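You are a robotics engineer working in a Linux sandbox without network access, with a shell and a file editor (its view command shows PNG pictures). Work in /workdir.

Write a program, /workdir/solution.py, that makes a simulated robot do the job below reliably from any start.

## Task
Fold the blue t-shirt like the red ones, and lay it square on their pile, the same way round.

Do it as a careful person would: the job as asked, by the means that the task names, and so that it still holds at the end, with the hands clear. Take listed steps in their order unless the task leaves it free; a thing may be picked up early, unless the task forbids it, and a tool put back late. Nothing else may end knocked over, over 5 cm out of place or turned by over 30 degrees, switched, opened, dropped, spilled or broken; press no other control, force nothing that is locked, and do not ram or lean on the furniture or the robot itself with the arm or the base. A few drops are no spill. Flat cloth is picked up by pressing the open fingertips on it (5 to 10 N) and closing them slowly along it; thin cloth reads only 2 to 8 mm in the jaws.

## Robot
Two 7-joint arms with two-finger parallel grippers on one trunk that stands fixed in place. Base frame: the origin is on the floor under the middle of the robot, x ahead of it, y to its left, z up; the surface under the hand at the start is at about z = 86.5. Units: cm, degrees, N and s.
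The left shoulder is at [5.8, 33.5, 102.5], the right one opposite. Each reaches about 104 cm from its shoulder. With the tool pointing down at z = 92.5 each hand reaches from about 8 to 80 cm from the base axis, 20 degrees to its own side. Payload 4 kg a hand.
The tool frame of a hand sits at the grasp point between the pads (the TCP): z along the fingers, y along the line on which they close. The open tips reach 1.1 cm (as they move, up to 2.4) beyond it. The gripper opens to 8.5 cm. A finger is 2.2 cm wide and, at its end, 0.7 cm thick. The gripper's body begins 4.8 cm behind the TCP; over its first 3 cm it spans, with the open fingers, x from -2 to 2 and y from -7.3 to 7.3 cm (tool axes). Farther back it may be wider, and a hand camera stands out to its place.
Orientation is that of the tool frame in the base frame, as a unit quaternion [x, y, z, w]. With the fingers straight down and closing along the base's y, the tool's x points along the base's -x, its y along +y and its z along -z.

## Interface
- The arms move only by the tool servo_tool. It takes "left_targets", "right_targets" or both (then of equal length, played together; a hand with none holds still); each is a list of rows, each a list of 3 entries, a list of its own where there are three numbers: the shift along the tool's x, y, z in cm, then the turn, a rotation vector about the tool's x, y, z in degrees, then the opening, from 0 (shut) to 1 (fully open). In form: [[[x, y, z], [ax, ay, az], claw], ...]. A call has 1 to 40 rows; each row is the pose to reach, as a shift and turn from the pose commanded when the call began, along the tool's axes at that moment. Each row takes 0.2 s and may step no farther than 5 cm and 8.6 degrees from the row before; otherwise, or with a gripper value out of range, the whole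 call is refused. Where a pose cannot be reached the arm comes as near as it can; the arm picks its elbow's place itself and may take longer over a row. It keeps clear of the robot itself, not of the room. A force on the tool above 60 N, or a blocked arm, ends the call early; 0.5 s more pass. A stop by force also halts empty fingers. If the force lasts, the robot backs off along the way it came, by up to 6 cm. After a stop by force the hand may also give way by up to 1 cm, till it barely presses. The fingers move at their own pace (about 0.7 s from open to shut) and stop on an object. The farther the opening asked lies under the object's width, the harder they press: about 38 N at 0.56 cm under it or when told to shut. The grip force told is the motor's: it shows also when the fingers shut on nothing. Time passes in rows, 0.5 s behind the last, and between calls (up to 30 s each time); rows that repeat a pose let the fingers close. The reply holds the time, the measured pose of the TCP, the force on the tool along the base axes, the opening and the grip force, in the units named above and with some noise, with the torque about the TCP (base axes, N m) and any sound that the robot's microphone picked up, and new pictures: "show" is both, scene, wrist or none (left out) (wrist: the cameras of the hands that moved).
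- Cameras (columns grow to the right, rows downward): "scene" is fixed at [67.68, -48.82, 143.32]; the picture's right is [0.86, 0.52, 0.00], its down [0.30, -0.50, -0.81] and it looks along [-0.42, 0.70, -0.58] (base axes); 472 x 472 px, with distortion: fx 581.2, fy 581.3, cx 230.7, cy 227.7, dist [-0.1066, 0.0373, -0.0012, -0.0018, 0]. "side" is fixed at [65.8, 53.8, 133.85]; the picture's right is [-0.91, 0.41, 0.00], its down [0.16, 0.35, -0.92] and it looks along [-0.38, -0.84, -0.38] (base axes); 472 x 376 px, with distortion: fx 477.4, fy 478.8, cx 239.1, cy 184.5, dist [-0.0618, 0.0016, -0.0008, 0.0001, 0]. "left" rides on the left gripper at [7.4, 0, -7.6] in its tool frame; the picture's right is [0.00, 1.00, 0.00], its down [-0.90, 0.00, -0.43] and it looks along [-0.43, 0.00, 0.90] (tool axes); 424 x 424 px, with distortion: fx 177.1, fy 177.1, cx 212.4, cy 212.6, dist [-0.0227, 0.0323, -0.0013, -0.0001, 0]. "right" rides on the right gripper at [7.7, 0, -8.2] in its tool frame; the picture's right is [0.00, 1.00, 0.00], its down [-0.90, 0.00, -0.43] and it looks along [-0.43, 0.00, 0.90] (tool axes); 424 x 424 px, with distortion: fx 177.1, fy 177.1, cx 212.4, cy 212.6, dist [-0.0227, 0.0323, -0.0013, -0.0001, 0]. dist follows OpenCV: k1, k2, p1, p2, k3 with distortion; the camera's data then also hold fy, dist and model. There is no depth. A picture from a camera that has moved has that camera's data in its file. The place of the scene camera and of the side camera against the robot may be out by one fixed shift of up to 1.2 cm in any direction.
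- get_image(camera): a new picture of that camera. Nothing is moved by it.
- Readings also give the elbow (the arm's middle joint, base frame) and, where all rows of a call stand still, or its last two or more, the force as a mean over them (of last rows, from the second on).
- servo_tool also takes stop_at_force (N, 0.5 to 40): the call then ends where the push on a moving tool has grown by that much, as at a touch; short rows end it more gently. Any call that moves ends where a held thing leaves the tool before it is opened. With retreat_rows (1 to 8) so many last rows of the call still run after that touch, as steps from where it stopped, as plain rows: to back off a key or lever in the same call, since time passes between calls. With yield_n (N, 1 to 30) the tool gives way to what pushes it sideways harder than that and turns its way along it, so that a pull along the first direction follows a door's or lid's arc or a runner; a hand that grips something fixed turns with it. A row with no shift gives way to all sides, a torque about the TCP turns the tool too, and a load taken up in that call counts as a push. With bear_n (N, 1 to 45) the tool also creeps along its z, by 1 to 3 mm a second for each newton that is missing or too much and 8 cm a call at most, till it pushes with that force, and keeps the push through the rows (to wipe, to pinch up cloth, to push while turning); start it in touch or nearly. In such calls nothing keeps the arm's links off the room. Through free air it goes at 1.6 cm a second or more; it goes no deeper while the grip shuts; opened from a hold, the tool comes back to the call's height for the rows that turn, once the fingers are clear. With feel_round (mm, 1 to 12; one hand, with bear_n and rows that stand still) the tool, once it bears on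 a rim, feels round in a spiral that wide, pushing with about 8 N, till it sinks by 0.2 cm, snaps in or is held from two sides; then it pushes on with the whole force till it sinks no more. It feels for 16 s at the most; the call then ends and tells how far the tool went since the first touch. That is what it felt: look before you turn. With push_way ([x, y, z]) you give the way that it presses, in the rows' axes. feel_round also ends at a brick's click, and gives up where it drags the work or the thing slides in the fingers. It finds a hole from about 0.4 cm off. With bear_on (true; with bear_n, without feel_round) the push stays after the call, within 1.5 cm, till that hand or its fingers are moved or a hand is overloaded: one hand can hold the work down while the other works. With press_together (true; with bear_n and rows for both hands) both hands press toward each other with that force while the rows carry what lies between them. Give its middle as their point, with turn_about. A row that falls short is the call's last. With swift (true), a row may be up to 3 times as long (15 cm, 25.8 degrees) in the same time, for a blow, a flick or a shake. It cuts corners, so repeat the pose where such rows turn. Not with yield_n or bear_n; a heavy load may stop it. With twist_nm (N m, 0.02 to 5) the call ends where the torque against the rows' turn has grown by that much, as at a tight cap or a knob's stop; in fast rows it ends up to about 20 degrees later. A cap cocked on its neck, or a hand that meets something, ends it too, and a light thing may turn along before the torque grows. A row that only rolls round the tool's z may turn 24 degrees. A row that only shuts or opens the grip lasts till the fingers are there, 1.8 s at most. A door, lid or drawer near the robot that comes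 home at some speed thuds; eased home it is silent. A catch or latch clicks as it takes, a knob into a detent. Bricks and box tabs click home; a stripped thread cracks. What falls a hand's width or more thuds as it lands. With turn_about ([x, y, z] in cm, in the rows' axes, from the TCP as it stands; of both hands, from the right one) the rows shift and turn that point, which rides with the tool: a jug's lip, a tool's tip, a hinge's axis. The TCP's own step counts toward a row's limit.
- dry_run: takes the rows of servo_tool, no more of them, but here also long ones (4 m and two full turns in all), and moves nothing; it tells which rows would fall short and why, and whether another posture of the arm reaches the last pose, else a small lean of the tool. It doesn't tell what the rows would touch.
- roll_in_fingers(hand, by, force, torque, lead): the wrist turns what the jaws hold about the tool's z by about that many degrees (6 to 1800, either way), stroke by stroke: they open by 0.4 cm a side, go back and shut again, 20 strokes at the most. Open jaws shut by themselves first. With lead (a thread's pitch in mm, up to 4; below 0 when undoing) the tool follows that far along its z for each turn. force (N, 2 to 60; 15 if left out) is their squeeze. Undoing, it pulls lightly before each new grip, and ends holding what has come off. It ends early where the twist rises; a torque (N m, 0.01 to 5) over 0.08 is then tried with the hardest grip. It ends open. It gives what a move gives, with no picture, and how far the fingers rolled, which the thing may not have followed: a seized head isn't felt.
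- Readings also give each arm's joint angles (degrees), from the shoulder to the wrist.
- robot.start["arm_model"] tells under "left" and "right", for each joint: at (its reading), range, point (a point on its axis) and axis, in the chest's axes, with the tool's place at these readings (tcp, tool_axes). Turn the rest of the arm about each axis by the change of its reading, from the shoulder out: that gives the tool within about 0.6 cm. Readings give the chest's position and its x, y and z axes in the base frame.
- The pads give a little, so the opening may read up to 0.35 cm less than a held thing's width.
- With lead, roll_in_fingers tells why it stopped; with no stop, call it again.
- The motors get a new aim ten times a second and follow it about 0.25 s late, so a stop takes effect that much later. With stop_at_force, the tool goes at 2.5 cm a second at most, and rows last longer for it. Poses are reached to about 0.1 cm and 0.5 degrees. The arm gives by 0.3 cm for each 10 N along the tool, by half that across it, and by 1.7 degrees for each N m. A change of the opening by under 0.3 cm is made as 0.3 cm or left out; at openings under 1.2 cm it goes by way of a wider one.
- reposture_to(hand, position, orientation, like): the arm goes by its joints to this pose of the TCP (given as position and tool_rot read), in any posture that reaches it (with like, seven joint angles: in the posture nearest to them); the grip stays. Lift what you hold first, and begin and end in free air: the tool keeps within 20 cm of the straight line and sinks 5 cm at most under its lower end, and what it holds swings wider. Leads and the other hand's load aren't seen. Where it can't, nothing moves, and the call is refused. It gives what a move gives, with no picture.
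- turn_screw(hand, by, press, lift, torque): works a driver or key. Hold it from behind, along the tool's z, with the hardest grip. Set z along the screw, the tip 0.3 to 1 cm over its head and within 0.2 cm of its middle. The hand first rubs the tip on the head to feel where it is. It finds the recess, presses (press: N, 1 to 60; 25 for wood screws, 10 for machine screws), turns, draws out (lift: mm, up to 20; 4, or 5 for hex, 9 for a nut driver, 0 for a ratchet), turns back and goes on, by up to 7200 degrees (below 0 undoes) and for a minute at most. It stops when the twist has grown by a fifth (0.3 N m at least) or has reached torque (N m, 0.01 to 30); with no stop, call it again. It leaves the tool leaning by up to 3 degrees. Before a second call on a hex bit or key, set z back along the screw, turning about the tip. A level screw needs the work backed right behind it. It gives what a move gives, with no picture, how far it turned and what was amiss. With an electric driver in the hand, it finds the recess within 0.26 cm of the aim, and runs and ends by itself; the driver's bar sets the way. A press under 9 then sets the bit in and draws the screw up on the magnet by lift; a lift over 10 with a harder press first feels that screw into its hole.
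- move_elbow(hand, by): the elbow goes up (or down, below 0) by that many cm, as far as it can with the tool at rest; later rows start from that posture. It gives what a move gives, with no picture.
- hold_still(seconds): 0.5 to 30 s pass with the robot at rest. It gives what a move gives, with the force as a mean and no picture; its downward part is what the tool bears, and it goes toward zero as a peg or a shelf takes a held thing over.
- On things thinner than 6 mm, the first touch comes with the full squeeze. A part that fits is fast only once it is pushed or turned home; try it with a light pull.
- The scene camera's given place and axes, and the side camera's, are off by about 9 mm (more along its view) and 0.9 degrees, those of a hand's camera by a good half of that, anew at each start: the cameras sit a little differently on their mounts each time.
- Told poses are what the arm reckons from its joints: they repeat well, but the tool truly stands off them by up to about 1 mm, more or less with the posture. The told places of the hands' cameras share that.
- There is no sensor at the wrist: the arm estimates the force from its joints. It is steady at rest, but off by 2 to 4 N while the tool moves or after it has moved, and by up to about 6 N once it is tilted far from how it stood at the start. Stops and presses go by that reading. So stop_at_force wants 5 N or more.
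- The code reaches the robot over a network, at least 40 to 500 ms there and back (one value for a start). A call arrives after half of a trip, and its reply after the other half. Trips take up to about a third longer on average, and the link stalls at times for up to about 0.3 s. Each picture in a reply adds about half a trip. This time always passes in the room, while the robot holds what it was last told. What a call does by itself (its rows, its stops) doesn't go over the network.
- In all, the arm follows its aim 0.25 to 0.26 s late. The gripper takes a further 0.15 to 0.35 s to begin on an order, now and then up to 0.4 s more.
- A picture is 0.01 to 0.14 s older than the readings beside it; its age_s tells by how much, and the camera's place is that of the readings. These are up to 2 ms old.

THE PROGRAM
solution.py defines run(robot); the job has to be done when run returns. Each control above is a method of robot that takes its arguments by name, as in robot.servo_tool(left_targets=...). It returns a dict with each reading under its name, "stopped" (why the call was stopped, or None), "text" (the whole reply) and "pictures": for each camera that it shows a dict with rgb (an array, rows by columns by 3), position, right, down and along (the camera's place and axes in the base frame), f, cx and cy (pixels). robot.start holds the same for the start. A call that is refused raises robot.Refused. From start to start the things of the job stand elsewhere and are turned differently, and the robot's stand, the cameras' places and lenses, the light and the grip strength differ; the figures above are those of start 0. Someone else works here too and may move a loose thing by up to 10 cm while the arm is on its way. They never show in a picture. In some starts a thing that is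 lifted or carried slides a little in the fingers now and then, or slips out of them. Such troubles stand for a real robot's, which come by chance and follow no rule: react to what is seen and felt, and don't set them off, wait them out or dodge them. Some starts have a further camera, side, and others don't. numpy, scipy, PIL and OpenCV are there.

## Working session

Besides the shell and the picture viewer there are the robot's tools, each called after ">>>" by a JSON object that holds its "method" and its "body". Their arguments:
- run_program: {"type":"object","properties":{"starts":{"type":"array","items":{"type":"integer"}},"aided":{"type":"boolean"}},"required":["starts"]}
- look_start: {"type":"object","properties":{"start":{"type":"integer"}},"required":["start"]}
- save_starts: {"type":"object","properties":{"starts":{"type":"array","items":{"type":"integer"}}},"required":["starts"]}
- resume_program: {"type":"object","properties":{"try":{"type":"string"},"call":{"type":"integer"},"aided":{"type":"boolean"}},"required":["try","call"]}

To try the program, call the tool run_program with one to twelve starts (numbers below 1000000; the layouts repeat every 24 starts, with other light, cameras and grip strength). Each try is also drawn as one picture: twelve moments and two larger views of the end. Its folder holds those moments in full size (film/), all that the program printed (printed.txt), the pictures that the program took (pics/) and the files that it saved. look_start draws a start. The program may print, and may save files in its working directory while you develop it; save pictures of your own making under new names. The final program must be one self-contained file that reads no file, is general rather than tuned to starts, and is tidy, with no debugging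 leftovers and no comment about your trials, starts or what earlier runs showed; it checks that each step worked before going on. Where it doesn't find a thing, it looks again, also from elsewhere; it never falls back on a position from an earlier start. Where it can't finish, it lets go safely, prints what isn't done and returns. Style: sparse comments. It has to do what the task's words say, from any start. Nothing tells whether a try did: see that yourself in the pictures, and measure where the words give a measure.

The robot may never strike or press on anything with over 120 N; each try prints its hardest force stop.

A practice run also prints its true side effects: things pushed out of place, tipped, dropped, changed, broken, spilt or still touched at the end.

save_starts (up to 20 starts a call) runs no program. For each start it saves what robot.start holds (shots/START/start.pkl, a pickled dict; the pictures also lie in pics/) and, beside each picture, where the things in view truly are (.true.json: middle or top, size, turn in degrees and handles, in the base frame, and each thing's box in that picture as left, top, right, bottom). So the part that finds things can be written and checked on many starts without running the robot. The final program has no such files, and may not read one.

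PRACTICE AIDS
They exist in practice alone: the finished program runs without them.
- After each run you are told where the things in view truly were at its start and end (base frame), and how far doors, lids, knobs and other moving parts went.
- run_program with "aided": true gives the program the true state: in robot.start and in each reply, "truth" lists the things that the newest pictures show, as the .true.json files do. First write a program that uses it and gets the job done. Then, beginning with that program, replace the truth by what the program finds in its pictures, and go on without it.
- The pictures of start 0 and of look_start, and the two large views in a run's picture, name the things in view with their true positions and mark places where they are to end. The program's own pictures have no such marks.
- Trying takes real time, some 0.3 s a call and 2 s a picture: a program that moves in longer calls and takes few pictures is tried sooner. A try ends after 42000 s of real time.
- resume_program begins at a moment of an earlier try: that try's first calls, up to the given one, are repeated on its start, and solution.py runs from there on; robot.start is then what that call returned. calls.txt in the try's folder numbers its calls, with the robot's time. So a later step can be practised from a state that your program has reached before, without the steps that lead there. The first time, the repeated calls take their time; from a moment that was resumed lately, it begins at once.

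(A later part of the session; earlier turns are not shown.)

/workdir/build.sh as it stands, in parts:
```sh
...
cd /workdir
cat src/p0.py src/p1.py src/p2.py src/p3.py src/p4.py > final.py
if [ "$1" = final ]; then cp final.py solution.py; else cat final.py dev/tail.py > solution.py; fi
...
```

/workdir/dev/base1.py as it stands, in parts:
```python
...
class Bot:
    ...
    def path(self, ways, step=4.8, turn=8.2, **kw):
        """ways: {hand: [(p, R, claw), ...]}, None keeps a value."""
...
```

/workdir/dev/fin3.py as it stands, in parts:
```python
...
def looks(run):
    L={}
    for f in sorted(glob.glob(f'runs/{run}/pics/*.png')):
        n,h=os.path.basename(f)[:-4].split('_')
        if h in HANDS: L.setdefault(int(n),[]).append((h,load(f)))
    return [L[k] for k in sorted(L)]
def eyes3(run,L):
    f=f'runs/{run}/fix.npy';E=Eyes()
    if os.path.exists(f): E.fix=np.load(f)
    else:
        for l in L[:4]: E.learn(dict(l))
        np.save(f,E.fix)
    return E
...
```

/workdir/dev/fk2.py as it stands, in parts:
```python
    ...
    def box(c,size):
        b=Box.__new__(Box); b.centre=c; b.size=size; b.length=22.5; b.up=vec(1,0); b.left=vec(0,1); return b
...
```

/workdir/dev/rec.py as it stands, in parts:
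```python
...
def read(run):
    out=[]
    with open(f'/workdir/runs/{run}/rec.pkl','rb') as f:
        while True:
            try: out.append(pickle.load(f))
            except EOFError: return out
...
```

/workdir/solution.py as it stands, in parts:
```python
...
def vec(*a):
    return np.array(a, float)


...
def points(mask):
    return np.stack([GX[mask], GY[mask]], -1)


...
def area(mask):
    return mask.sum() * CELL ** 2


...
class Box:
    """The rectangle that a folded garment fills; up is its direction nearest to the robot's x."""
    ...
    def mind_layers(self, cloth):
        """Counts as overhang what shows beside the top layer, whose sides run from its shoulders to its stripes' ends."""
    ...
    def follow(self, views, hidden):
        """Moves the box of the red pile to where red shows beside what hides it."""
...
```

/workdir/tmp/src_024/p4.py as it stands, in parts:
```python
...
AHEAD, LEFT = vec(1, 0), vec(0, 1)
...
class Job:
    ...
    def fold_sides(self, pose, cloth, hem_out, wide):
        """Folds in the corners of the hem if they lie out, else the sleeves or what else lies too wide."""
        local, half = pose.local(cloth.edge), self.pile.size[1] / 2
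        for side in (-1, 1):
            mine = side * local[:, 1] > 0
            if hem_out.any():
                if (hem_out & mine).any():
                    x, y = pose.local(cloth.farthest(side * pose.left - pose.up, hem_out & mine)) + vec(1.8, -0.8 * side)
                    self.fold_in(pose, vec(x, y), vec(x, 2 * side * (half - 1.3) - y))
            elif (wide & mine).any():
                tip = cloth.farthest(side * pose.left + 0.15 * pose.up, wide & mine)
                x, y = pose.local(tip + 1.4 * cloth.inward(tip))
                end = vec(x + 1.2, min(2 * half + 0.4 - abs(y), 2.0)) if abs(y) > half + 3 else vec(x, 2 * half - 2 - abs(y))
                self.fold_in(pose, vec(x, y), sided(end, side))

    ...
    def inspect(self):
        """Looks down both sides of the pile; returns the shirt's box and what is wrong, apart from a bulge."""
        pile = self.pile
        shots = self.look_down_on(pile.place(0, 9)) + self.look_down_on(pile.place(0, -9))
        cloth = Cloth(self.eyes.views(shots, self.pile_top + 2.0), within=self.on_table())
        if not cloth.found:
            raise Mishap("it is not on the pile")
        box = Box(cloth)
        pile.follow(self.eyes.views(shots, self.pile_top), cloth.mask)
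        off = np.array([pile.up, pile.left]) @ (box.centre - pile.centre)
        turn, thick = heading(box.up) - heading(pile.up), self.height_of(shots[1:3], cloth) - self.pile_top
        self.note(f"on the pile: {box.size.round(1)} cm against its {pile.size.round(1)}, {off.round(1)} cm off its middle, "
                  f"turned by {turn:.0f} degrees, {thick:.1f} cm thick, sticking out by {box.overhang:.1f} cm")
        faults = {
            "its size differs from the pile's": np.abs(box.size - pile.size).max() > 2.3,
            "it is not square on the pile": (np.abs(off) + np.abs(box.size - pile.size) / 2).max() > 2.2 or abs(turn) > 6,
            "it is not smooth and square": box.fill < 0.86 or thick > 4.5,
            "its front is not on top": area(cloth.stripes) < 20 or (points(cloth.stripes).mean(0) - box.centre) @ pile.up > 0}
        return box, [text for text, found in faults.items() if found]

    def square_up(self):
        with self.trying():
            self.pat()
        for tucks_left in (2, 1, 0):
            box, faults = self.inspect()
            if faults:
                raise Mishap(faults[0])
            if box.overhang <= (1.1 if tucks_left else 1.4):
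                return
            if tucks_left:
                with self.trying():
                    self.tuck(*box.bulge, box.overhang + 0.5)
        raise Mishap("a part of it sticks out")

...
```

```bash
cd /workdir; python3 - <<'E'
def rep(a,b):
    global s
    assert s.count(a)==1,a
    s=s.replace(a,b)
p='src/p4.py';s=open(p).read()
rep("min(2 * half + 0.4 - abs(y), 2.0)","min(2 * half + 1.1 - abs(y), 3.0)")
rep('''        box = Box(cloth)
        pile.follow(''','''        box = Box(cloth)
        face_up = area(cloth.stripes) > 20 and (points(cloth.stripes).mean(0) - box.centre) @ pile.up < 0
        if face_up:
            box.mind_layers(cloth)
        pile.follow(''')
rep('''"its front is not on top": area(cloth.stripes) < 20 or (points(cloth.stripes).mean(0) - box.centre) @ pile.up > 0}''',
    '''"its front is not on top": not face_up}''')
rep("box.overhang <= (1.1 if tucks_left else 1.4)","box.overhang <= 1.3")
open(p,'w').write(s)
E
./build.sh final; diff tmp/solution_024.py solution.py; cat > tmp/e20.py <<'E'
import sys,types;sys.path[:0]=['/workdir/dev']
from fin3 import *
for run in sys.argv[1:]:
    L=looks(run);sh=[[s for s in l if s[0]=='right'][0] for l in L[-4:]]
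    J=Job(types.SimpleNamespace(start={'t':0.0}));J.eyes=eyes3(run,L);J.near,J.far,J.pile_top=21,86,90.0
    p=J.pile=Box.__new__(Box);p.centre=np.mean([s[1]['position'][:2] for s in sh],0)-[2.6,0];p.up,p.left,p.size=AHEAD,LEFT,vec(22.5,18.3)
    parts=[sh[:2],sh[2:]];J.look_down_on=lambda q:parts.pop(0)
    print(run,J.inspect()[1])
E
python3 tmp/e20.py 024_start127 024_start138; FROM=hems python3 dev/fk2.py 0 2 10 2>&1 | tail; md5sum solution.py
```

```text
281a282,293
>     def mind_layers(self, cloth):
>         """Counts as overhang what shows beside the top layer, whose sides run from its shoulders to its stripes' ends."""
>         for outward in (self.left, -self.left):
>             axes = np.array([self.up, outward]).T
>             x, y = ((cloth.edge - self.centre) @ axes).T
>             stripes = (points(cloth.stripes) - self.centre) @ axes
>             near, far = stripes[:, 0].mean(), x[y > 0].max() - 3.5
>             side = np.interp(x, [near, far], [np.quantile(stripes[:, 1], 0.99), y[x > far].max()]) + 0.4
>             out = np.where((x > near) & (x < far), y - side, 0)
>             if out.max() > self.overhang:
>                 self.overhang, self.bulge = out.max(), (outward, cloth.edge[out.argmax()])
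> 
973c985
<                 end = vec(x + 1.2, min(2 * half + 0.4 - abs(y), 2.0)) if abs(y) > half + 3 else vec(x, 2 * half - 2 - abs(y))
---
>                 end = vec(x + 1.2, min(2 * half + 1.1 - abs(y), 3.0)) if abs(y) > half + 3 else vec(x, 2 * half - 2 - abs(y))
1080a1093,1095
>         face_up = area(cloth.stripes) > 20 and (points(cloth.stripes).mean(0) - box.centre) @ pile.up < 0
>         if face_up:
>             box.mind_layers(cloth)
1090c1105
<             "its front is not on top": area(cloth.stripes) < 20 or (points(cloth.stripes).mean(0) - box.centre) @ pile.up > 0}
---
>             "its front is not on top": not face_up}
1100c1115
<             if box.overhang <= (1.1 if tucks_left else 1.4):
---
>             if box.overhang <= 1.3:
   0.0 s  on the pile: [23.  19.9] cm against its [22.5 18.3], [ 0.5 -0.2] cm off its middle, turned by -1 degrees, 2.5 cm thick, sticking out by 1.8 cm
024_start127 []
   0.0 s  on the pile: [23.1 18.2] cm against its [22.5 18.3], [0. 0.] cm off its middle, turned by -2 degrees, 3.1 cm thick, sticking out by 0.6 cm
024_start138 []
== 0 (35, 23, 60.5)
home[R R] look <r[20, 38]><r[20, -25]>hems look <r[3, 35]><l[15, -35]>sleeves look <l[43, 0]> <r[20, 0]>hem[R R] look pile stack[R R] pat pile tuck[err2.2 q3=102 R] pile[q3=107 q6=115] insp[q3=98 q6=115] look[q3=122] lookp[q1=105 q3=123] undo[R] look  t 208.9
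== 2 (40, 28, 54.9)
home[R R] look <r[35, 38]><l[43, -45]>hems[E] look[E] <r[3, 35]><l[10, -36]>sleeves[R R R] look[E] <l[53, 0]> <r[33, 0]>hem[q1=114 q3=69 R] look[q1=114 q3=62] pile stack[R R] pat pile tuck[R] pile insp look lookp undo look  t 218.1
== 10 (30, 78, 47)
home[R R] look <l[2, 35]><l[2, -35]>hems[R] look <l[3, 35]><l[3, -35]>sleeves look <l[10, -10]> <r[33, 23]>hem[R] look pile stack[R] pat pile tuck[R] pile insp look lookp undo[R] look  t 189.1
fbe822ba27b790cae1c13a5549858e15  solution.py
```

>>> {"method": "run_program", "body": {"starts": [141,144,145,148,150,151,154,155,156,167]}}

```text
start 141: the program ran to its end; ended at 265 s after 85 calls; force stops 0; side effects: none; picture: runs/025_start141/film.png
truly, at the start (base frame, cm): small blue t-shirt middle [55.0, 2.4, 90.0], its own corners (two of the hem, then the upper outer ends) [[59.4, 3.9, 86.8], [55.2, 3.7, 86.6], [49.0, 8.5, 86.6], [59.1, -7.2, 86.6]], the middle of its top edge [50.1, -0.1, 87.1], 20% lying open
truly, at the end (base frame, cm): small blue t-shirt middle [46.5, -58.4, 91.8], its own corners (two of the hem, then the upper outer ends) [[57.3, -53.7, 91.1], [55.9, -62.9, 91.7], [45.4, -60.6, 91.8], [46.3, -55.3, 91.2]], the middle of its top edge [57.9, -58.2, 90.8], 27% lying open; folded red t-shirt middle [49.5, -59.0, 89.6], turned -89.0 degrees; folded red t-shirt middle [50.5, -58.6, 87.5], turned -91.0 degrees; iron heat dial middle [62.0, -96.5, 93.4], turned to 0.0 degrees (shut 0.0, open 270.0); iron middle [62.0, -95.0, 93.1], turned -90.0 degrees
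truly, parts that move: top left linen drawer slides from 0 (shut) to 328 (open) mm: 0 at the start, 0 to 0 on the way, 0 at the end; iron heat dial turns from 0 (shut) to 270 (open) degrees: 0 at the start, 0 to 0 on the way, 0 at the end
  35.2 s  hanging it from a corner
  56.8 s  laying it out by its ends
  76.3 s  laying it out by its hem
  98.5 s  folding the sides in
 132.5 s  folding the sides in
 174.5 s  folding the hem up
 207.9 s  laying it on the pile
 264.5 s  on the pile: [21.4 18.3] cm against its [22.5 18.4], [-1.4  0.3] cm off its middle, turned by 1 degrees, 3.1 cm thick, sticking out by 0.8 cm
Done: the blue t-shirt lies folded on the pile.

start 144: the program ran to its end; ended at 247 s after 78 calls; force stops 0; side effects: none; picture: runs/025_start144/film.png
truly, at the start (base frame, cm): small blue t-shirt middle [54.0, -6.5, 90.0], its own corners (two of the hem, then the upper outer ends) [[58.6, -6.9, 86.8], [54.7, -5.4, 86.6], [50.9, 1.4, 86.6], [53.9, -17.0, 86.6]], the middle of its top edge [48.5, -6.9, 87.1], 21% lying open
truly, at the end (base frame, cm): small blue t-shirt middle [56.9, -58.4, 92.0], its own corners (two of the hem, then the upper outer ends) [[64.0, -58.9, 91.2], [65.2, -63.7, 90.8], [55.1, -60.7, 91.4], [61.3, -56.7, 92.3]], the middle of its top edge [68.5, -60.2, 90.8], 26% lying open; folded red t-shirt middle [60.5, -58.7, 89.6], turned -86.0 degrees; folded red t-shirt middle [61.7, -58.1, 87.5], turned -89.0 degrees; iron heat dial middle [62.0, -96.5, 93.4], turned to 0.0 degrees (shut 0.0, open 270.0); iron middle [62.0, -95.0, 93.1], turned -90.0 degrees; iron cord middle [79.1, -100.0, 89.1]
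truly, parts that move: top left linen drawer slides from 0 (shut) to 328 (open) mm: 0 at the start, 0 to 0 on the way, 0 at the end; iron heat dial turns from 0 (shut) to 270 (open) degrees: 0 at the start, 0 to 0 on the way, 0 at the end
  38.5 s  hanging it from a corner
  60.0 s  laying it out by its ends
  78.1 s  laying it out by its hem
 101.4 s  folding the sides in
 129.4 s  folding the sides in
 159.4 s  folding the hem up
 188.9 s  laying it on the pile
 247.1 s  on the pile: [22.5 17.7] cm against its [22.7 18.4], [-1.8 -0.8] cm off its middle, turned by -5 degrees, 3.0 cm thick, sticking out by 0.6 cm
Done: the blue t-shirt lies folded on the pile.

start 145: the program ran to its end; ended at 285 s after 69 calls; force stops 0; side effects: none; picture: runs/025_start145/film.png
truly, at the start (base frame, cm): small blue t-shirt middle [47.8, 44.2, 90.0], its own corners (two of the hem, then the upper outer ends) [[52.4, 44.3, 86.8], [48.4, 45.3, 86.6], [43.9, 51.8, 86.6], [48.8, 33.7, 86.6]], the middle of its top edge [42.3, 43.2, 87.1], 21% lying open; folded red t-shirt middle [39.5, -9.0, 89.6], turned -89.0 degrees; folded red t-shirt middle [40.5, -8.5, 87.5], turned -91.0 degrees
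truly, at the end (base frame, cm): small blue t-shirt middle [37.7, -9.1, 92.0], its own corners (two of the hem, then the upper outer ends) [[44.1, -4.9, 91.9], [45.9, -12.8, 91.2], [41.5, -14.0, 92.1], [37.9, -7.1, 91.6]], the middle of its top edge [49.8, -9.8, 90.8], 28% lying open; folded red t-shirt middle [39.5, -9.0, 89.6], turned -89.0 degrees; folded red t-shirt middle [40.5, -8.5, 87.5], turned -91.0 degrees; iron heat dial middle [52.0, -46.5, 93.4], turned to 0.0 degrees (shut 0.0, open 270.0); iron middle [52.0, -45.0, 93.1], turned -90.0 degrees
truly, parts that move: iron heat dial turns from 0 (shut) to 270 (open) degrees: 0 at the start, 0 to 0 on the way, 0 at the end; top left linen drawer slides from 0 (shut) to 328 (open) mm: 0 at the start, 0 to 0 on the way, 0 at the end; upper left linen drawer slides from 0 (shut) to 328 (open) mm: 0 at the start, 0 to 0 on the way, 0 at the end; top right linen drawer slides from 0 (shut) to 328 (open) mm: 0 at the start, 0 to 0 on the way, 0 at the end
  38.9 s  hanging it from a corner
  64.1 s  laying it out by its ends
  86.2 s  laying it out by its hem
 115.1 s  laying it out by its shoulders
 140.2 s  folding the sides in
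 169.3 s  folding the sides in
 198.7 s  folding the hem up
 228.6 s  laying it on the pile
 284.3 s  on the pile: [22.  18.8] cm against its [22.5 18. ], [ 0.1 -0.6] cm off its middle, turned by -3 degrees, 3.2 cm thick, sticking out by 0.7 cm
Done: the blue t-shirt lies folded on the pile.

start 148: the program ran to its end; ended at 259 s after 70 calls; force stops 0; side effects: none; picture: runs/025_start148/film.png
truly, at the start (base frame, cm): small blue t-shirt middle [45.0, 52.6, 90.0], its own corners (two of the hem, then the upper outer ends) [[49.4, 53.7, 86.8], [45.3, 53.9, 86.6], [39.5, 59.2, 86.6], [48.2, 42.7, 86.6]], the middle of its top edge [39.9, 50.5, 87.1], 20% lying open; folded red t-shirt middle [41.8, -8.1, 89.6], turned -88.0 degrees; folded red t-shirt middle [42.8, -7.6, 87.5], turned -90.0 degrees
truly, at the end (base frame, cm): small blue t-shirt middle [40.5, -8.3, 91.9], its own corners (two of the hem, then the upper outer ends) [[47.5, -4.7, 92.2], [48.1, -11.1, 91.8], [43.2, -7.7, 91.1], [43.3, -6.3, 91.4]], the middle of its top edge [52.9, -9.0, 90.8], 29% lying open; folded red t-shirt middle [41.8, -8.1, 89.6], turned -88.0 degrees; folded red t-shirt middle [42.8, -7.6, 87.5], turned -90.0 degrees; iron heat dial middle [52.0, -46.5, 93.4], turned to 0.0 degrees (shut 0.0, open 270.0); iron middle [52.0, -45.0, 93.1], turned -90.0 degrees
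truly, parts that move: iron heat dial turns from 0 (shut) to 270 (open) degrees: 0 at the start, 0 to 0 on the way, 0 at the end; top left linen drawer slides from 0 (shut) to 328 (open) mm: 0 at the start, 0 to 0 on the way, 0 at the end; upper left linen drawer slides from 0 (shut) to 328 (open) mm: 0 at the start, 0 to 0 on the way, 0 at the end; top right linen drawer slides from 0 (shut) to 328 (open) mm: 0 at the start, 0 to 0 on the way, 0 at the end
  37.0 s  hanging it from a corner
  61.4 s  laying it out by its ends
  86.3 s  laying it out by its hem
 108.7 s  laying it out by its shoulders
 131.8 s  folding the sides in
 158.1 s  folding the sides in
 183.5 s  folding the hem up
 205.1 s  laying it on the pile
 258.8 s  on the pile: [23.3 19. ] cm against its [22.6 18.2], [ 0.2 -0.6] cm off its middle, turned by -3 degrees, 3.1 cm thick, sticking out by 0.9 cm
Done: the blue t-shirt lies folded on the pile.

start 150: the program ran to its end; ended at 318 s after 100 calls; force stops 0; side effects: none; picture: runs/025_start150/film.png
truly, at the start (base frame, cm): small blue t-shirt middle [42.4, -5.9, 90.0], its own corners (two of the hem, then the upper outer ends) [[46.8, -7.2, 86.8], [43.3, -5.0, 86.6], [41.0, 2.5, 86.6], [40.2, -16.1, 86.6]], the middle of its top edge [36.9, -5.1, 87.1], 21% lying open; folded red t-shirt middle [40.2, -58.3, 89.6], turned -88.0 degrees; folded red t-shirt middle [41.3, -57.8, 87.5], turned -90.0 degrees
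truly, at the end (base frame, cm): small blue t-shirt middle [39.4, -57.7, 91.8], its own corners (two of the hem, then the upper outer ends) [[45.4, -49.3, 91.2], [46.5, -60.7, 91.0], [47.3, -60.7, 91.7], [43.4, -53.2, 91.7]], the middle of its top edge [52.0, -55.3, 90.3], 31% lying open; folded red t-shirt middle [40.2, -58.3, 89.6], turned -88.0 degrees; folded red t-shirt middle [41.3, -57.8, 87.5], turned -90.0 degrees; iron middle [52.0, -95.0, 93.1], turned -90.0 degrees
  38.5 s  hanging it from a corner
  65.2 s  laying it out by its ends
  87.4 s  laying it out by its sleeves
 115.4 s  laying it out by its hem
 140.3 s  folding the sides in
 179.0 s  folding the sides in
 222.5 s  folding the hem up
 254.0 s  laying it on the pile
 318.1 s  on the pile: [24.4 19.9] cm against its [22.7 18.4], [0.3 0.1] cm off its middle, turned by -5 degrees, 2.8 cm thick, sticking out by 1.2 cm
Done: the blue t-shirt lies folded on the pile.

start 151: the program ran to its end; ended at 1300 s after 363 calls; force stops 0; side effects: none; picture: runs/025_start151/film.png
truly, at the start (base frame, cm): small blue t-shirt middle [58.6, 7.2, 90.0], its own corners (two of the hem, then the upper outer ends) [[62.6, 9.5, 86.8], [58.6, 8.5, 86.6], [51.6, 11.9, 86.6], [64.6, -1.4, 86.6]], the middle of its top edge [54.3, 3.7, 87.1], 21% lying open
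truly, at the end (base frame, cm): small blue t-shirt middle [52.2, -53.8, 91.9], its own corners (two of the hem, then the upper outer ends) [[60.2, -50.6, 92.8], [60.6, -58.5, 91.1], [57.3, -58.8, 92.4], [52.3, -56.1, 92.2]], the middle of its top edge [63.8, -53.0, 90.8], 28% lying open; folded red t-shirt middle [54.5, -54.0, 89.6], turned -89.0 degrees; folded red t-shirt middle [55.5, -53.5, 87.5], turned -91.0 degrees; iron heat dial middle [67.0, -91.5, 93.4], turned to 0.0 degrees (shut 0.0, open 270.0); iron middle [67.0, -90.0, 93.1], turned -90.0 degrees
truly, parts that move: iron heat dial turns from 0 (shut) to 270 (open) degrees: 0 at the start, 0 to 0 on the way, 0 at the end
  36.1 s  hanging it from a corner
  57.3 s  laying it out by its ends
  77.5 s  laying it out by its sleeves
 101.8 s  laying it out by its hem
 127.0 s  folding the sides in
 169.2 s  folding the sides in
 206.2 s  folding the hem up
 235.9 s  laying it on the pile
 294.5 s  on the pile: [22.9 18.8] cm against its [22.4 18.2], [-0.1  1.9] cm off its middle, turned by 4 degrees, 2.9 cm thick, sticking out by 0.4 cm
 294.5 s  it is not square on the pile; starting over
 304.0 s  hanging it from a corner
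 330.6 s  hanging it from a corner
 353.2 s  laying it out by its ends
 373.6 s  hanging it from a corner
 400.0 s  laying it out by its ends
 419.9 s  laying it out by its sleeves
 444.5 s  hanging it from a corner
 465.5 s  laying it out by its ends
 484.7 s  laying it out by its hem
 508.0 s  folding the sides in
 546.2 s  folding the sides in
 601.2 s  folding the hem up
 626.4 s  laying it on the pile
 688.1 s  on the pile: [23.2 20.3] cm against its [22.6 18.2], [-0.7  0.7] cm off its middle, turned by 6 degrees, 3.0 cm thick, sticking out by 2.0 cm
 707.9 s  on the pile: [23.3 19.6] cm against its [22.6 18.2], [-0.7  1. ] cm off its middle, turned by 7 degrees, 3.1 cm thick, sticking out by 1.6 cm
 707.9 s  it is not square on the pile; starting over
 716.0 s  hanging it from a corner
 738.5 s  hanging it from a corner
 760.8 s  hanging it from a corner
 783.1 s  hanging it from a corner
 804.4 s  laying it out by its ends
 824.9 s  laying it out by its sleeves
 841.0 s  stopped in row 14 (right hand): the held thing left the tool; the commanded pose is now the measured one
 863.3 s  hanging it from a corner
 886.4 s  hanging it from a corner
 908.7 s  hanging it from a corner
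 931.4 s  hanging it from a corner
 954.5 s  hanging it from a corner
 976.9 s  hanging it from a corner
1000.0 s  hanging it from a corner
1020.4 s  laying it out by its ends
1040.3 s  hanging it from a corner
1061.4 s  laying it out by its ends
1080.4 s  laying it out by its hem
1101.6 s  laying it out by its shoulders
1127.7 s  folding the sides in
1166.2 s  folding the sides in
1217.3 s  folding the hem up
1245.3 s  laying it on the pile
1299.4 s  on the pile: [22.4 18.8] cm against its [22.6 18.2], [-0.4  0.2] cm off its middle, turned by 0 degrees, 2.9 cm thick, sticking out by 0.8 cm
Done: the blue t-shirt lies folded on the pile.

start 154: the program ran to its end; ended at 254 s after 71 calls; force stops 0; side effects: none; picture: runs/025_start154/film.png
truly, at the start (base frame, cm): small blue t-shirt middle [48.6, 58.7, 90.0], its own corners (two of the hem, then the upper outer ends) [[53.2, 58.4, 86.8], [49.3, 59.8, 86.6], [45.4, 66.6, 86.6], [48.7, 48.2, 86.6]], the middle of its top edge [43.1, 58.2, 87.1], 20% lying open; folded red t-shirt middle [47.0, -4.0, 89.6], turned -89.0 degrees; folded red t-shirt middle [48.0, -3.6, 87.5], turned -92.0 degrees
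truly, at the end (base frame, cm): small blue t-shirt middle [45.1, -4.0, 92.0], its own corners (two of the hem, then the upper outer ends) [[53.3, -1.3, 92.6], [52.5, -8.6, 91.8], [45.8, -5.9, 91.3], [47.5, -5.0, 92.5]], the middle of its top edge [56.0, -5.5, 90.9], 25% lying open; folded red t-shirt middle [47.0, -4.0, 89.6], turned -89.0 degrees; folded red t-shirt middle [48.0, -3.6, 87.5], turned -92.0 degrees; iron heat dial middle [57.0, -41.5, 93.4], turned to 0.0 degrees (shut 0.0, open 270.0); iron middle [57.0, -40.0, 93.1], turned -90.0 degrees
truly, parts that move: iron heat dial turns from 0 (shut) to 270 (open) degrees: 0 at the start, 0 to 0 on the way, 0 at the end; top left linen drawer slides from 0 (shut) to 328 (open) mm: 0 at the start, 0 to 0 on the way, 0 at the end; upper left linen drawer slides from 0 (shut) to 328 (open) mm: 0 at the start, 0 to 0 on the way, 0 at the end; top right linen drawer slides from 0 (shut) to 328 (open) mm: 0 at the start, 0 to 0 on the way, 0 at the end
  37.8 s  hanging it from a corner
  61.1 s  laying it out by its ends
  87.1 s  laying it out by its hem
 108.9 s  laying it out by its shoulders
 133.5 s  folding the sides in
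 158.2 s  folding the sides in
 183.1 s  folding the hem up
 203.3 s  laying it on the pile
 253.8 s  on the pile: [20.6 17.8] cm against its [22.8 18.4], [-0.7 -0. ] cm off its middle, turned by 3 degrees, 2.8 cm thick, sticking out by 0.7 cm
Done: the blue t-shirt lies folded on the pile.

start 155: the program ran to its end; ended at 221 s after 61 calls; force stops 0; side effects: none; picture: runs/025_start155/film.png
truly, at the start (base frame, cm): small blue t-shirt middle [48.7, 50.3, 90.0], its own corners (two of the hem, then the upper outer ends) [[53.1, 51.5, 86.8], [49.0, 51.6, 86.6], [43.1, 56.8, 86.6], [52.1, 40.4, 86.6]], the middle of its top edge [43.6, 48.1, 87.1], 21% lying open; folded red t-shirt middle [50.1, -8.7, 89.6], turned -90.0 degrees; folded red t-shirt middle [51.1, -8.4, 87.5], turned -92.0 degrees
truly, at the end (base frame, cm): small blue t-shirt middle [48.4, -7.8, 91.9], its own corners (two of the hem, then the upper outer ends) [[54.6, -4.7, 92.2], [55.3, -12.1, 91.6], [51.4, -9.0, 92.2], [52.1, -6.5, 91.1]], the middle of its top edge [60.1, -7.9, 90.8], 30% lying open; folded red t-shirt middle [50.1, -8.7, 89.6], turned -90.0 degrees; folded red t-shirt middle [51.1, -8.4, 87.5], turned -92.0 degrees; iron heat dial middle [62.0, -46.5, 93.4], turned to 0.0 degrees (shut 0.0, open 270.0); iron middle [62.0, -45.0, 93.1], turned -90.0 degrees
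truly, parts that move: iron heat dial turns from 0 (shut) to 270 (open) degrees: 0 at the start, 0 to 0 on the way, 0 at the end; top left linen drawer slides from 0 (shut) to 328 (open) mm: 0 at the start, 0 to 0 on the way, 0 at the end; upper left linen drawer slides from 0 (shut) to 328 (open) mm: 0 at the start, 0 to 0 on the way, 0 at the end; top right linen drawer slides from 0 (shut) to 328 (open) mm: 0 at the start, 0 to 0 on the way, 0 at the end
  33.6 s  hanging it from a corner
  54.4 s  laying it out by its ends
  74.0 s  laying it out by its hem
  94.8 s  folding the sides in
 121.3 s  folding the sides in
 148.4 s  folding the hem up
 169.6 s  laying it on the pile
 221.2 s  on the pile: [22.5 20.1] cm against its [22.5 18.2], [-0.2  0.8] cm off its middle, turned by 1 degrees, 2.8 cm thick, sticking out by 0.9 cm
Done: the blue t-shirt lies folded on the pile.

start 156: the program ran to its end; ended at 267 s after 75 calls; force stops 0; side effects: none; picture: runs/025_start156/film.png
truly, at the start (base frame, cm): small blue t-shirt middle [58.8, 6.4, 90.0], its own corners (two of the hem, then the upper outer ends) [[62.8, 8.6, 86.8], [58.8, 7.7, 86.6], [51.8, 11.3, 86.6], [64.5, -2.4, 86.6]], the middle of its top edge [54.4, 3.0, 87.1], 21% lying open
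truly, at the end (base frame, cm): small blue t-shirt middle [53.4, -52.2, 91.9], its own corners (two of the hem, then the upper outer ends) [[61.8, -48.0, 90.9], [61.4, -55.3, 91.6], [54.1, -53.4, 92.1], [54.2, -47.8, 92.4]], the middle of its top edge [65.3, -52.6, 90.8], 28% lying open; folded red t-shirt middle [54.5, -52.9, 89.6], turned -87.0 degrees; folded red t-shirt middle [55.6, -52.4, 87.5], turned -90.0 degrees; iron heat dial middle [67.0, -91.5, 93.4], turned to 0.0 degrees (shut 0.0, open 270.0); iron middle [67.0, -90.0, 93.1], turned -90.0 degrees
truly, parts that move: top left linen drawer slides from 0 (shut) to 328 (open) mm: 0 at the start, 0 to 0 on the way, 0 at the end; iron heat dial turns from 0 (shut) to 270 (open) degrees: 0 at the start, 0 to 0 on the way, 0 at the end
  36.2 s  hanging it from a corner
  58.0 s  laying it out by its ends
  76.8 s  laying it out by its hem
 100.3 s  folding the sides in
 134.6 s  folding the sides in
 188.1 s  folding the hem up
 210.5 s  laying it on the pile
 266.8 s  on the pile: [22.6 18. ] cm against its [22.7 18.4], [0.3 0.6] cm off its middle, turned by -2 degrees, 2.9 cm thick, sticking out by 0.7 cm
Done: the blue t-shirt lies folded on the pile.

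start 167: the program ran to its end; ended at 261 s after 71 calls; force stops 0; side effects: none; picture: runs/025_start167/film.png
truly, at the start (base frame, cm): small blue t-shirt middle [52.6, 17.4, 90.0], its own corners (two of the hem, then the upper outer ends) [[57.0, 16.1, 86.8], [53.5, 18.3, 86.6], [51.2, 25.8, 86.6], [50.3, 7.2, 86.6]], the middle of its top edge [47.1, 18.2, 87.1], 20% lying open
truly, at the end (base frame, cm): small blue t-shirt middle [53.3, -43.9, 92.0], its own corners (two of the hem, then the upper outer ends) [[59.6, -40.6, 91.6], [60.3, -48.8, 91.1], [55.5, -47.9, 92.4], [54.0, -43.0, 91.8]], the middle of its top edge [65.4, -43.5, 90.8], 29% lying open; folded red t-shirt middle [54.5, -44.0, 89.6], turned -89.0 degrees; folded red t-shirt middle [55.5, -43.6, 87.5], turned -91.0 degrees; iron middle [67.0, -80.0, 93.1], turned -90.0 degrees
  34.2 s  hanging it from a corner
  56.6 s  laying it out by its ends
  76.9 s  laying it out by its hem
  99.1 s  folding the sides in
 130.2 s  folding the sides in
 173.3 s  folding the hem up
 201.6 s  laying it on the pile
 260.8 s  on the pile: [23.2 18.3] cm against its [22.5 18.3], [ 0.1 -0. ] cm off its middle, turned by -2 degrees, 2.4 cm thick, sticking out by 0.8 cm
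Done: the blue t-shirt lies folded on the pile.
```

```bash
cd /workdir; md5sum solution.py runs/025_start141/solution.py; python3 dev/fin3.py tmp/f25.png 025_start{141,144,145,148,150,151,154,155,156,167}; grep -nE "open\(|pickle|truth|TUNE|STATE|Recorder" solution.py; grep -n "#" solution.py | cut -c1-150; python3 -m pyflakes solution.py 2>&1 | head
```

```text
fbe822ba27b790cae1c13a5549858e15  solution.py
fbe822ba27b790cae1c13a5549858e15  runs/025_start141/solution.py
57:# ---------------------------------------------------------------- seeing
212:            # Between the white stripes the blue is thin and shows pale.
304:# ---------------------------------------------------------------- the shirt's pattern
306:# Half of the flat shirt as (along from the hem, across from the middle), and the print on its front.
441:# ---------------------------------------------------------------- the arms
445:# Balls that cover a hand (camera, gripper, wrist): x, y, z in the tool frame, and radius.
664:        # The slight rocking keeps the rows short, so the fingers close at an even, slow pace.
696:# ---------------------------------------------------------------- the job
700:# The round fold of a parcel flattens on the pile, which makes it longer.
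712:    # ---- looking
811:    # ---- handling cloth
892:    # ---- spreading
965:    # ---- folding
995:        # The cloth curls back under the fingers, so they stop short of the mirrored place.
1023:    # ---- stacking
python3.13: No module named pyflakes
```

View /workdir/tmp/f25.png

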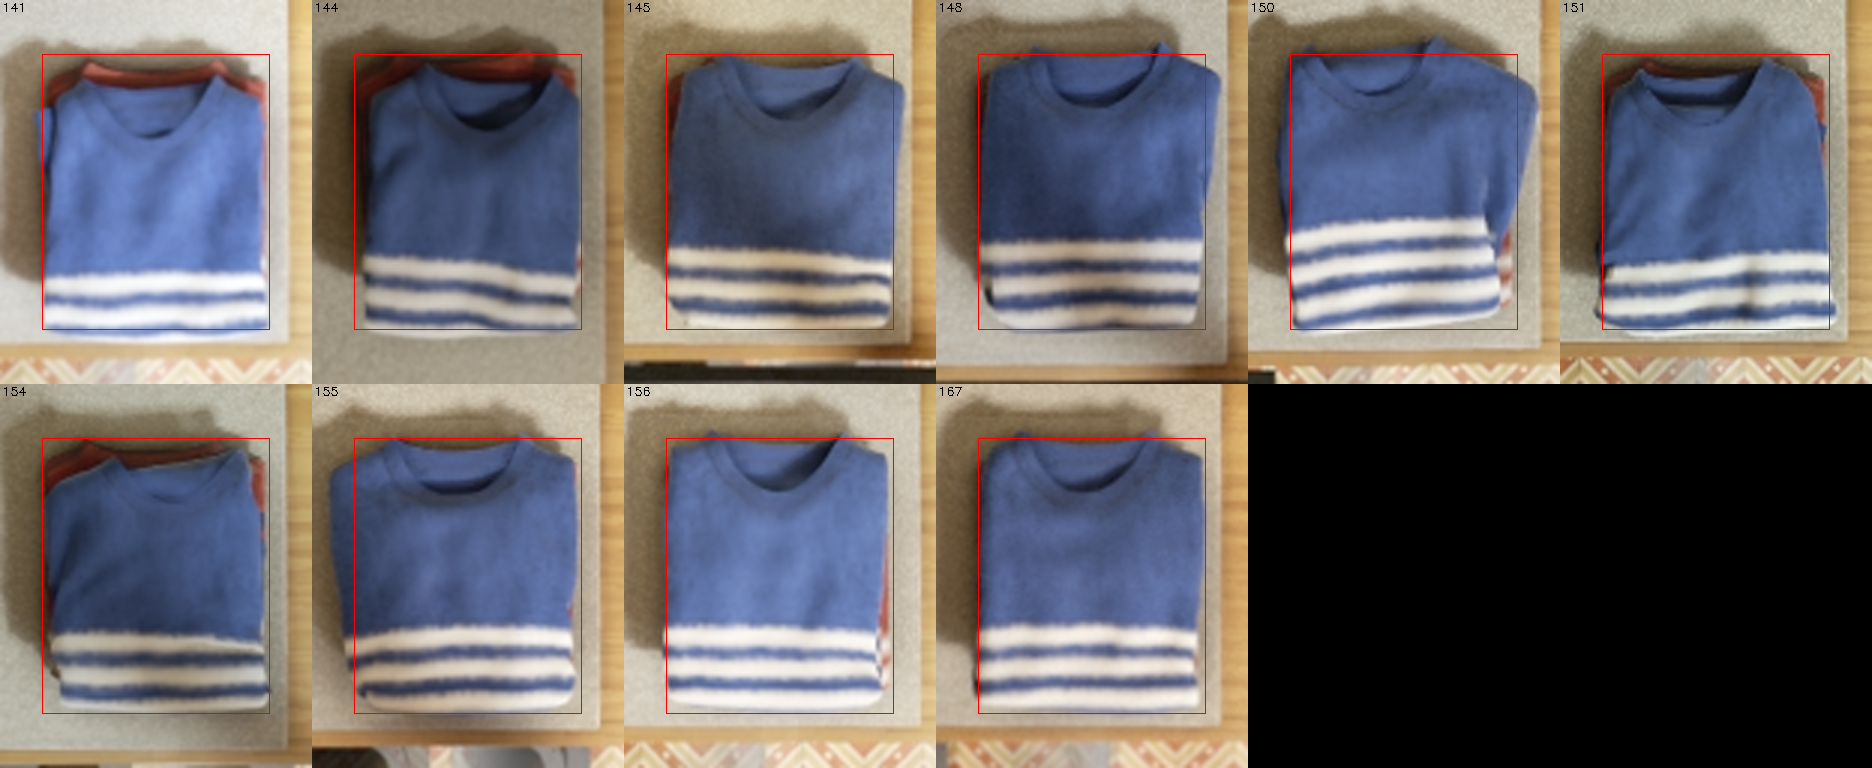

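```bash
cd /workdir && md5sum solution.py && wc -l solution.py && python3 -m py_compile solution.py && echo compiles && grep -nE "open\(|truth|imread|imwrite|pickle|np\.(load|save)" solution.py; ls -t | head -20
```

```text
fbe822ba27b790cae1c13a5549858e15  solution.py
1143 solution.py
compiles
__pycache__
tmp
runs
solution.py
final.py
dev
src
build.sh
shots
pics
start0
```

View /workdir/tmp/f25.png

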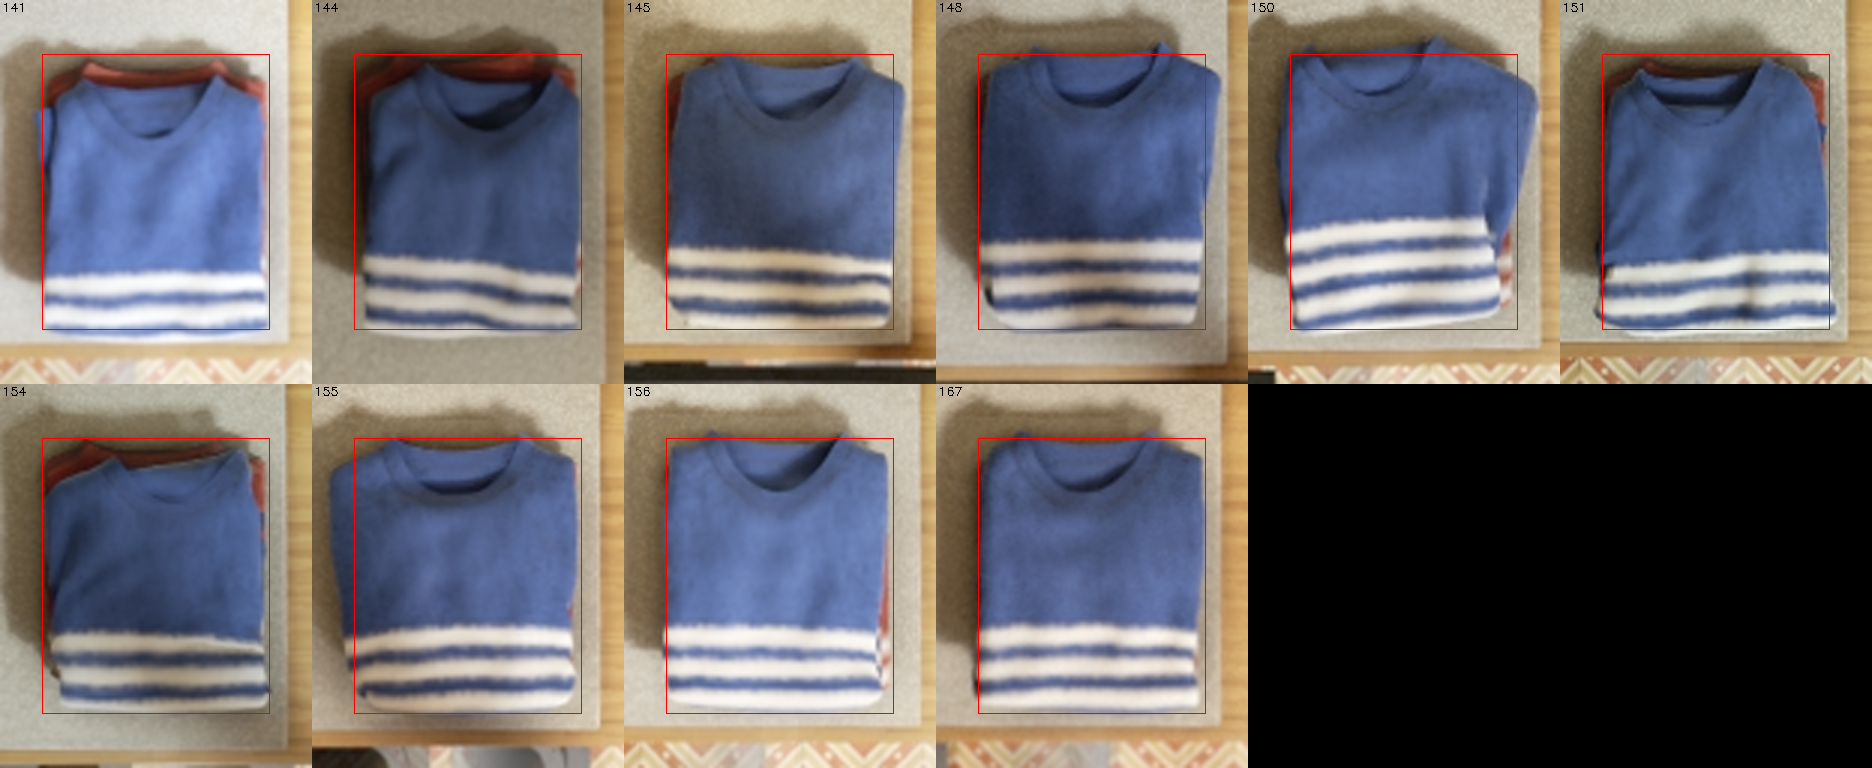

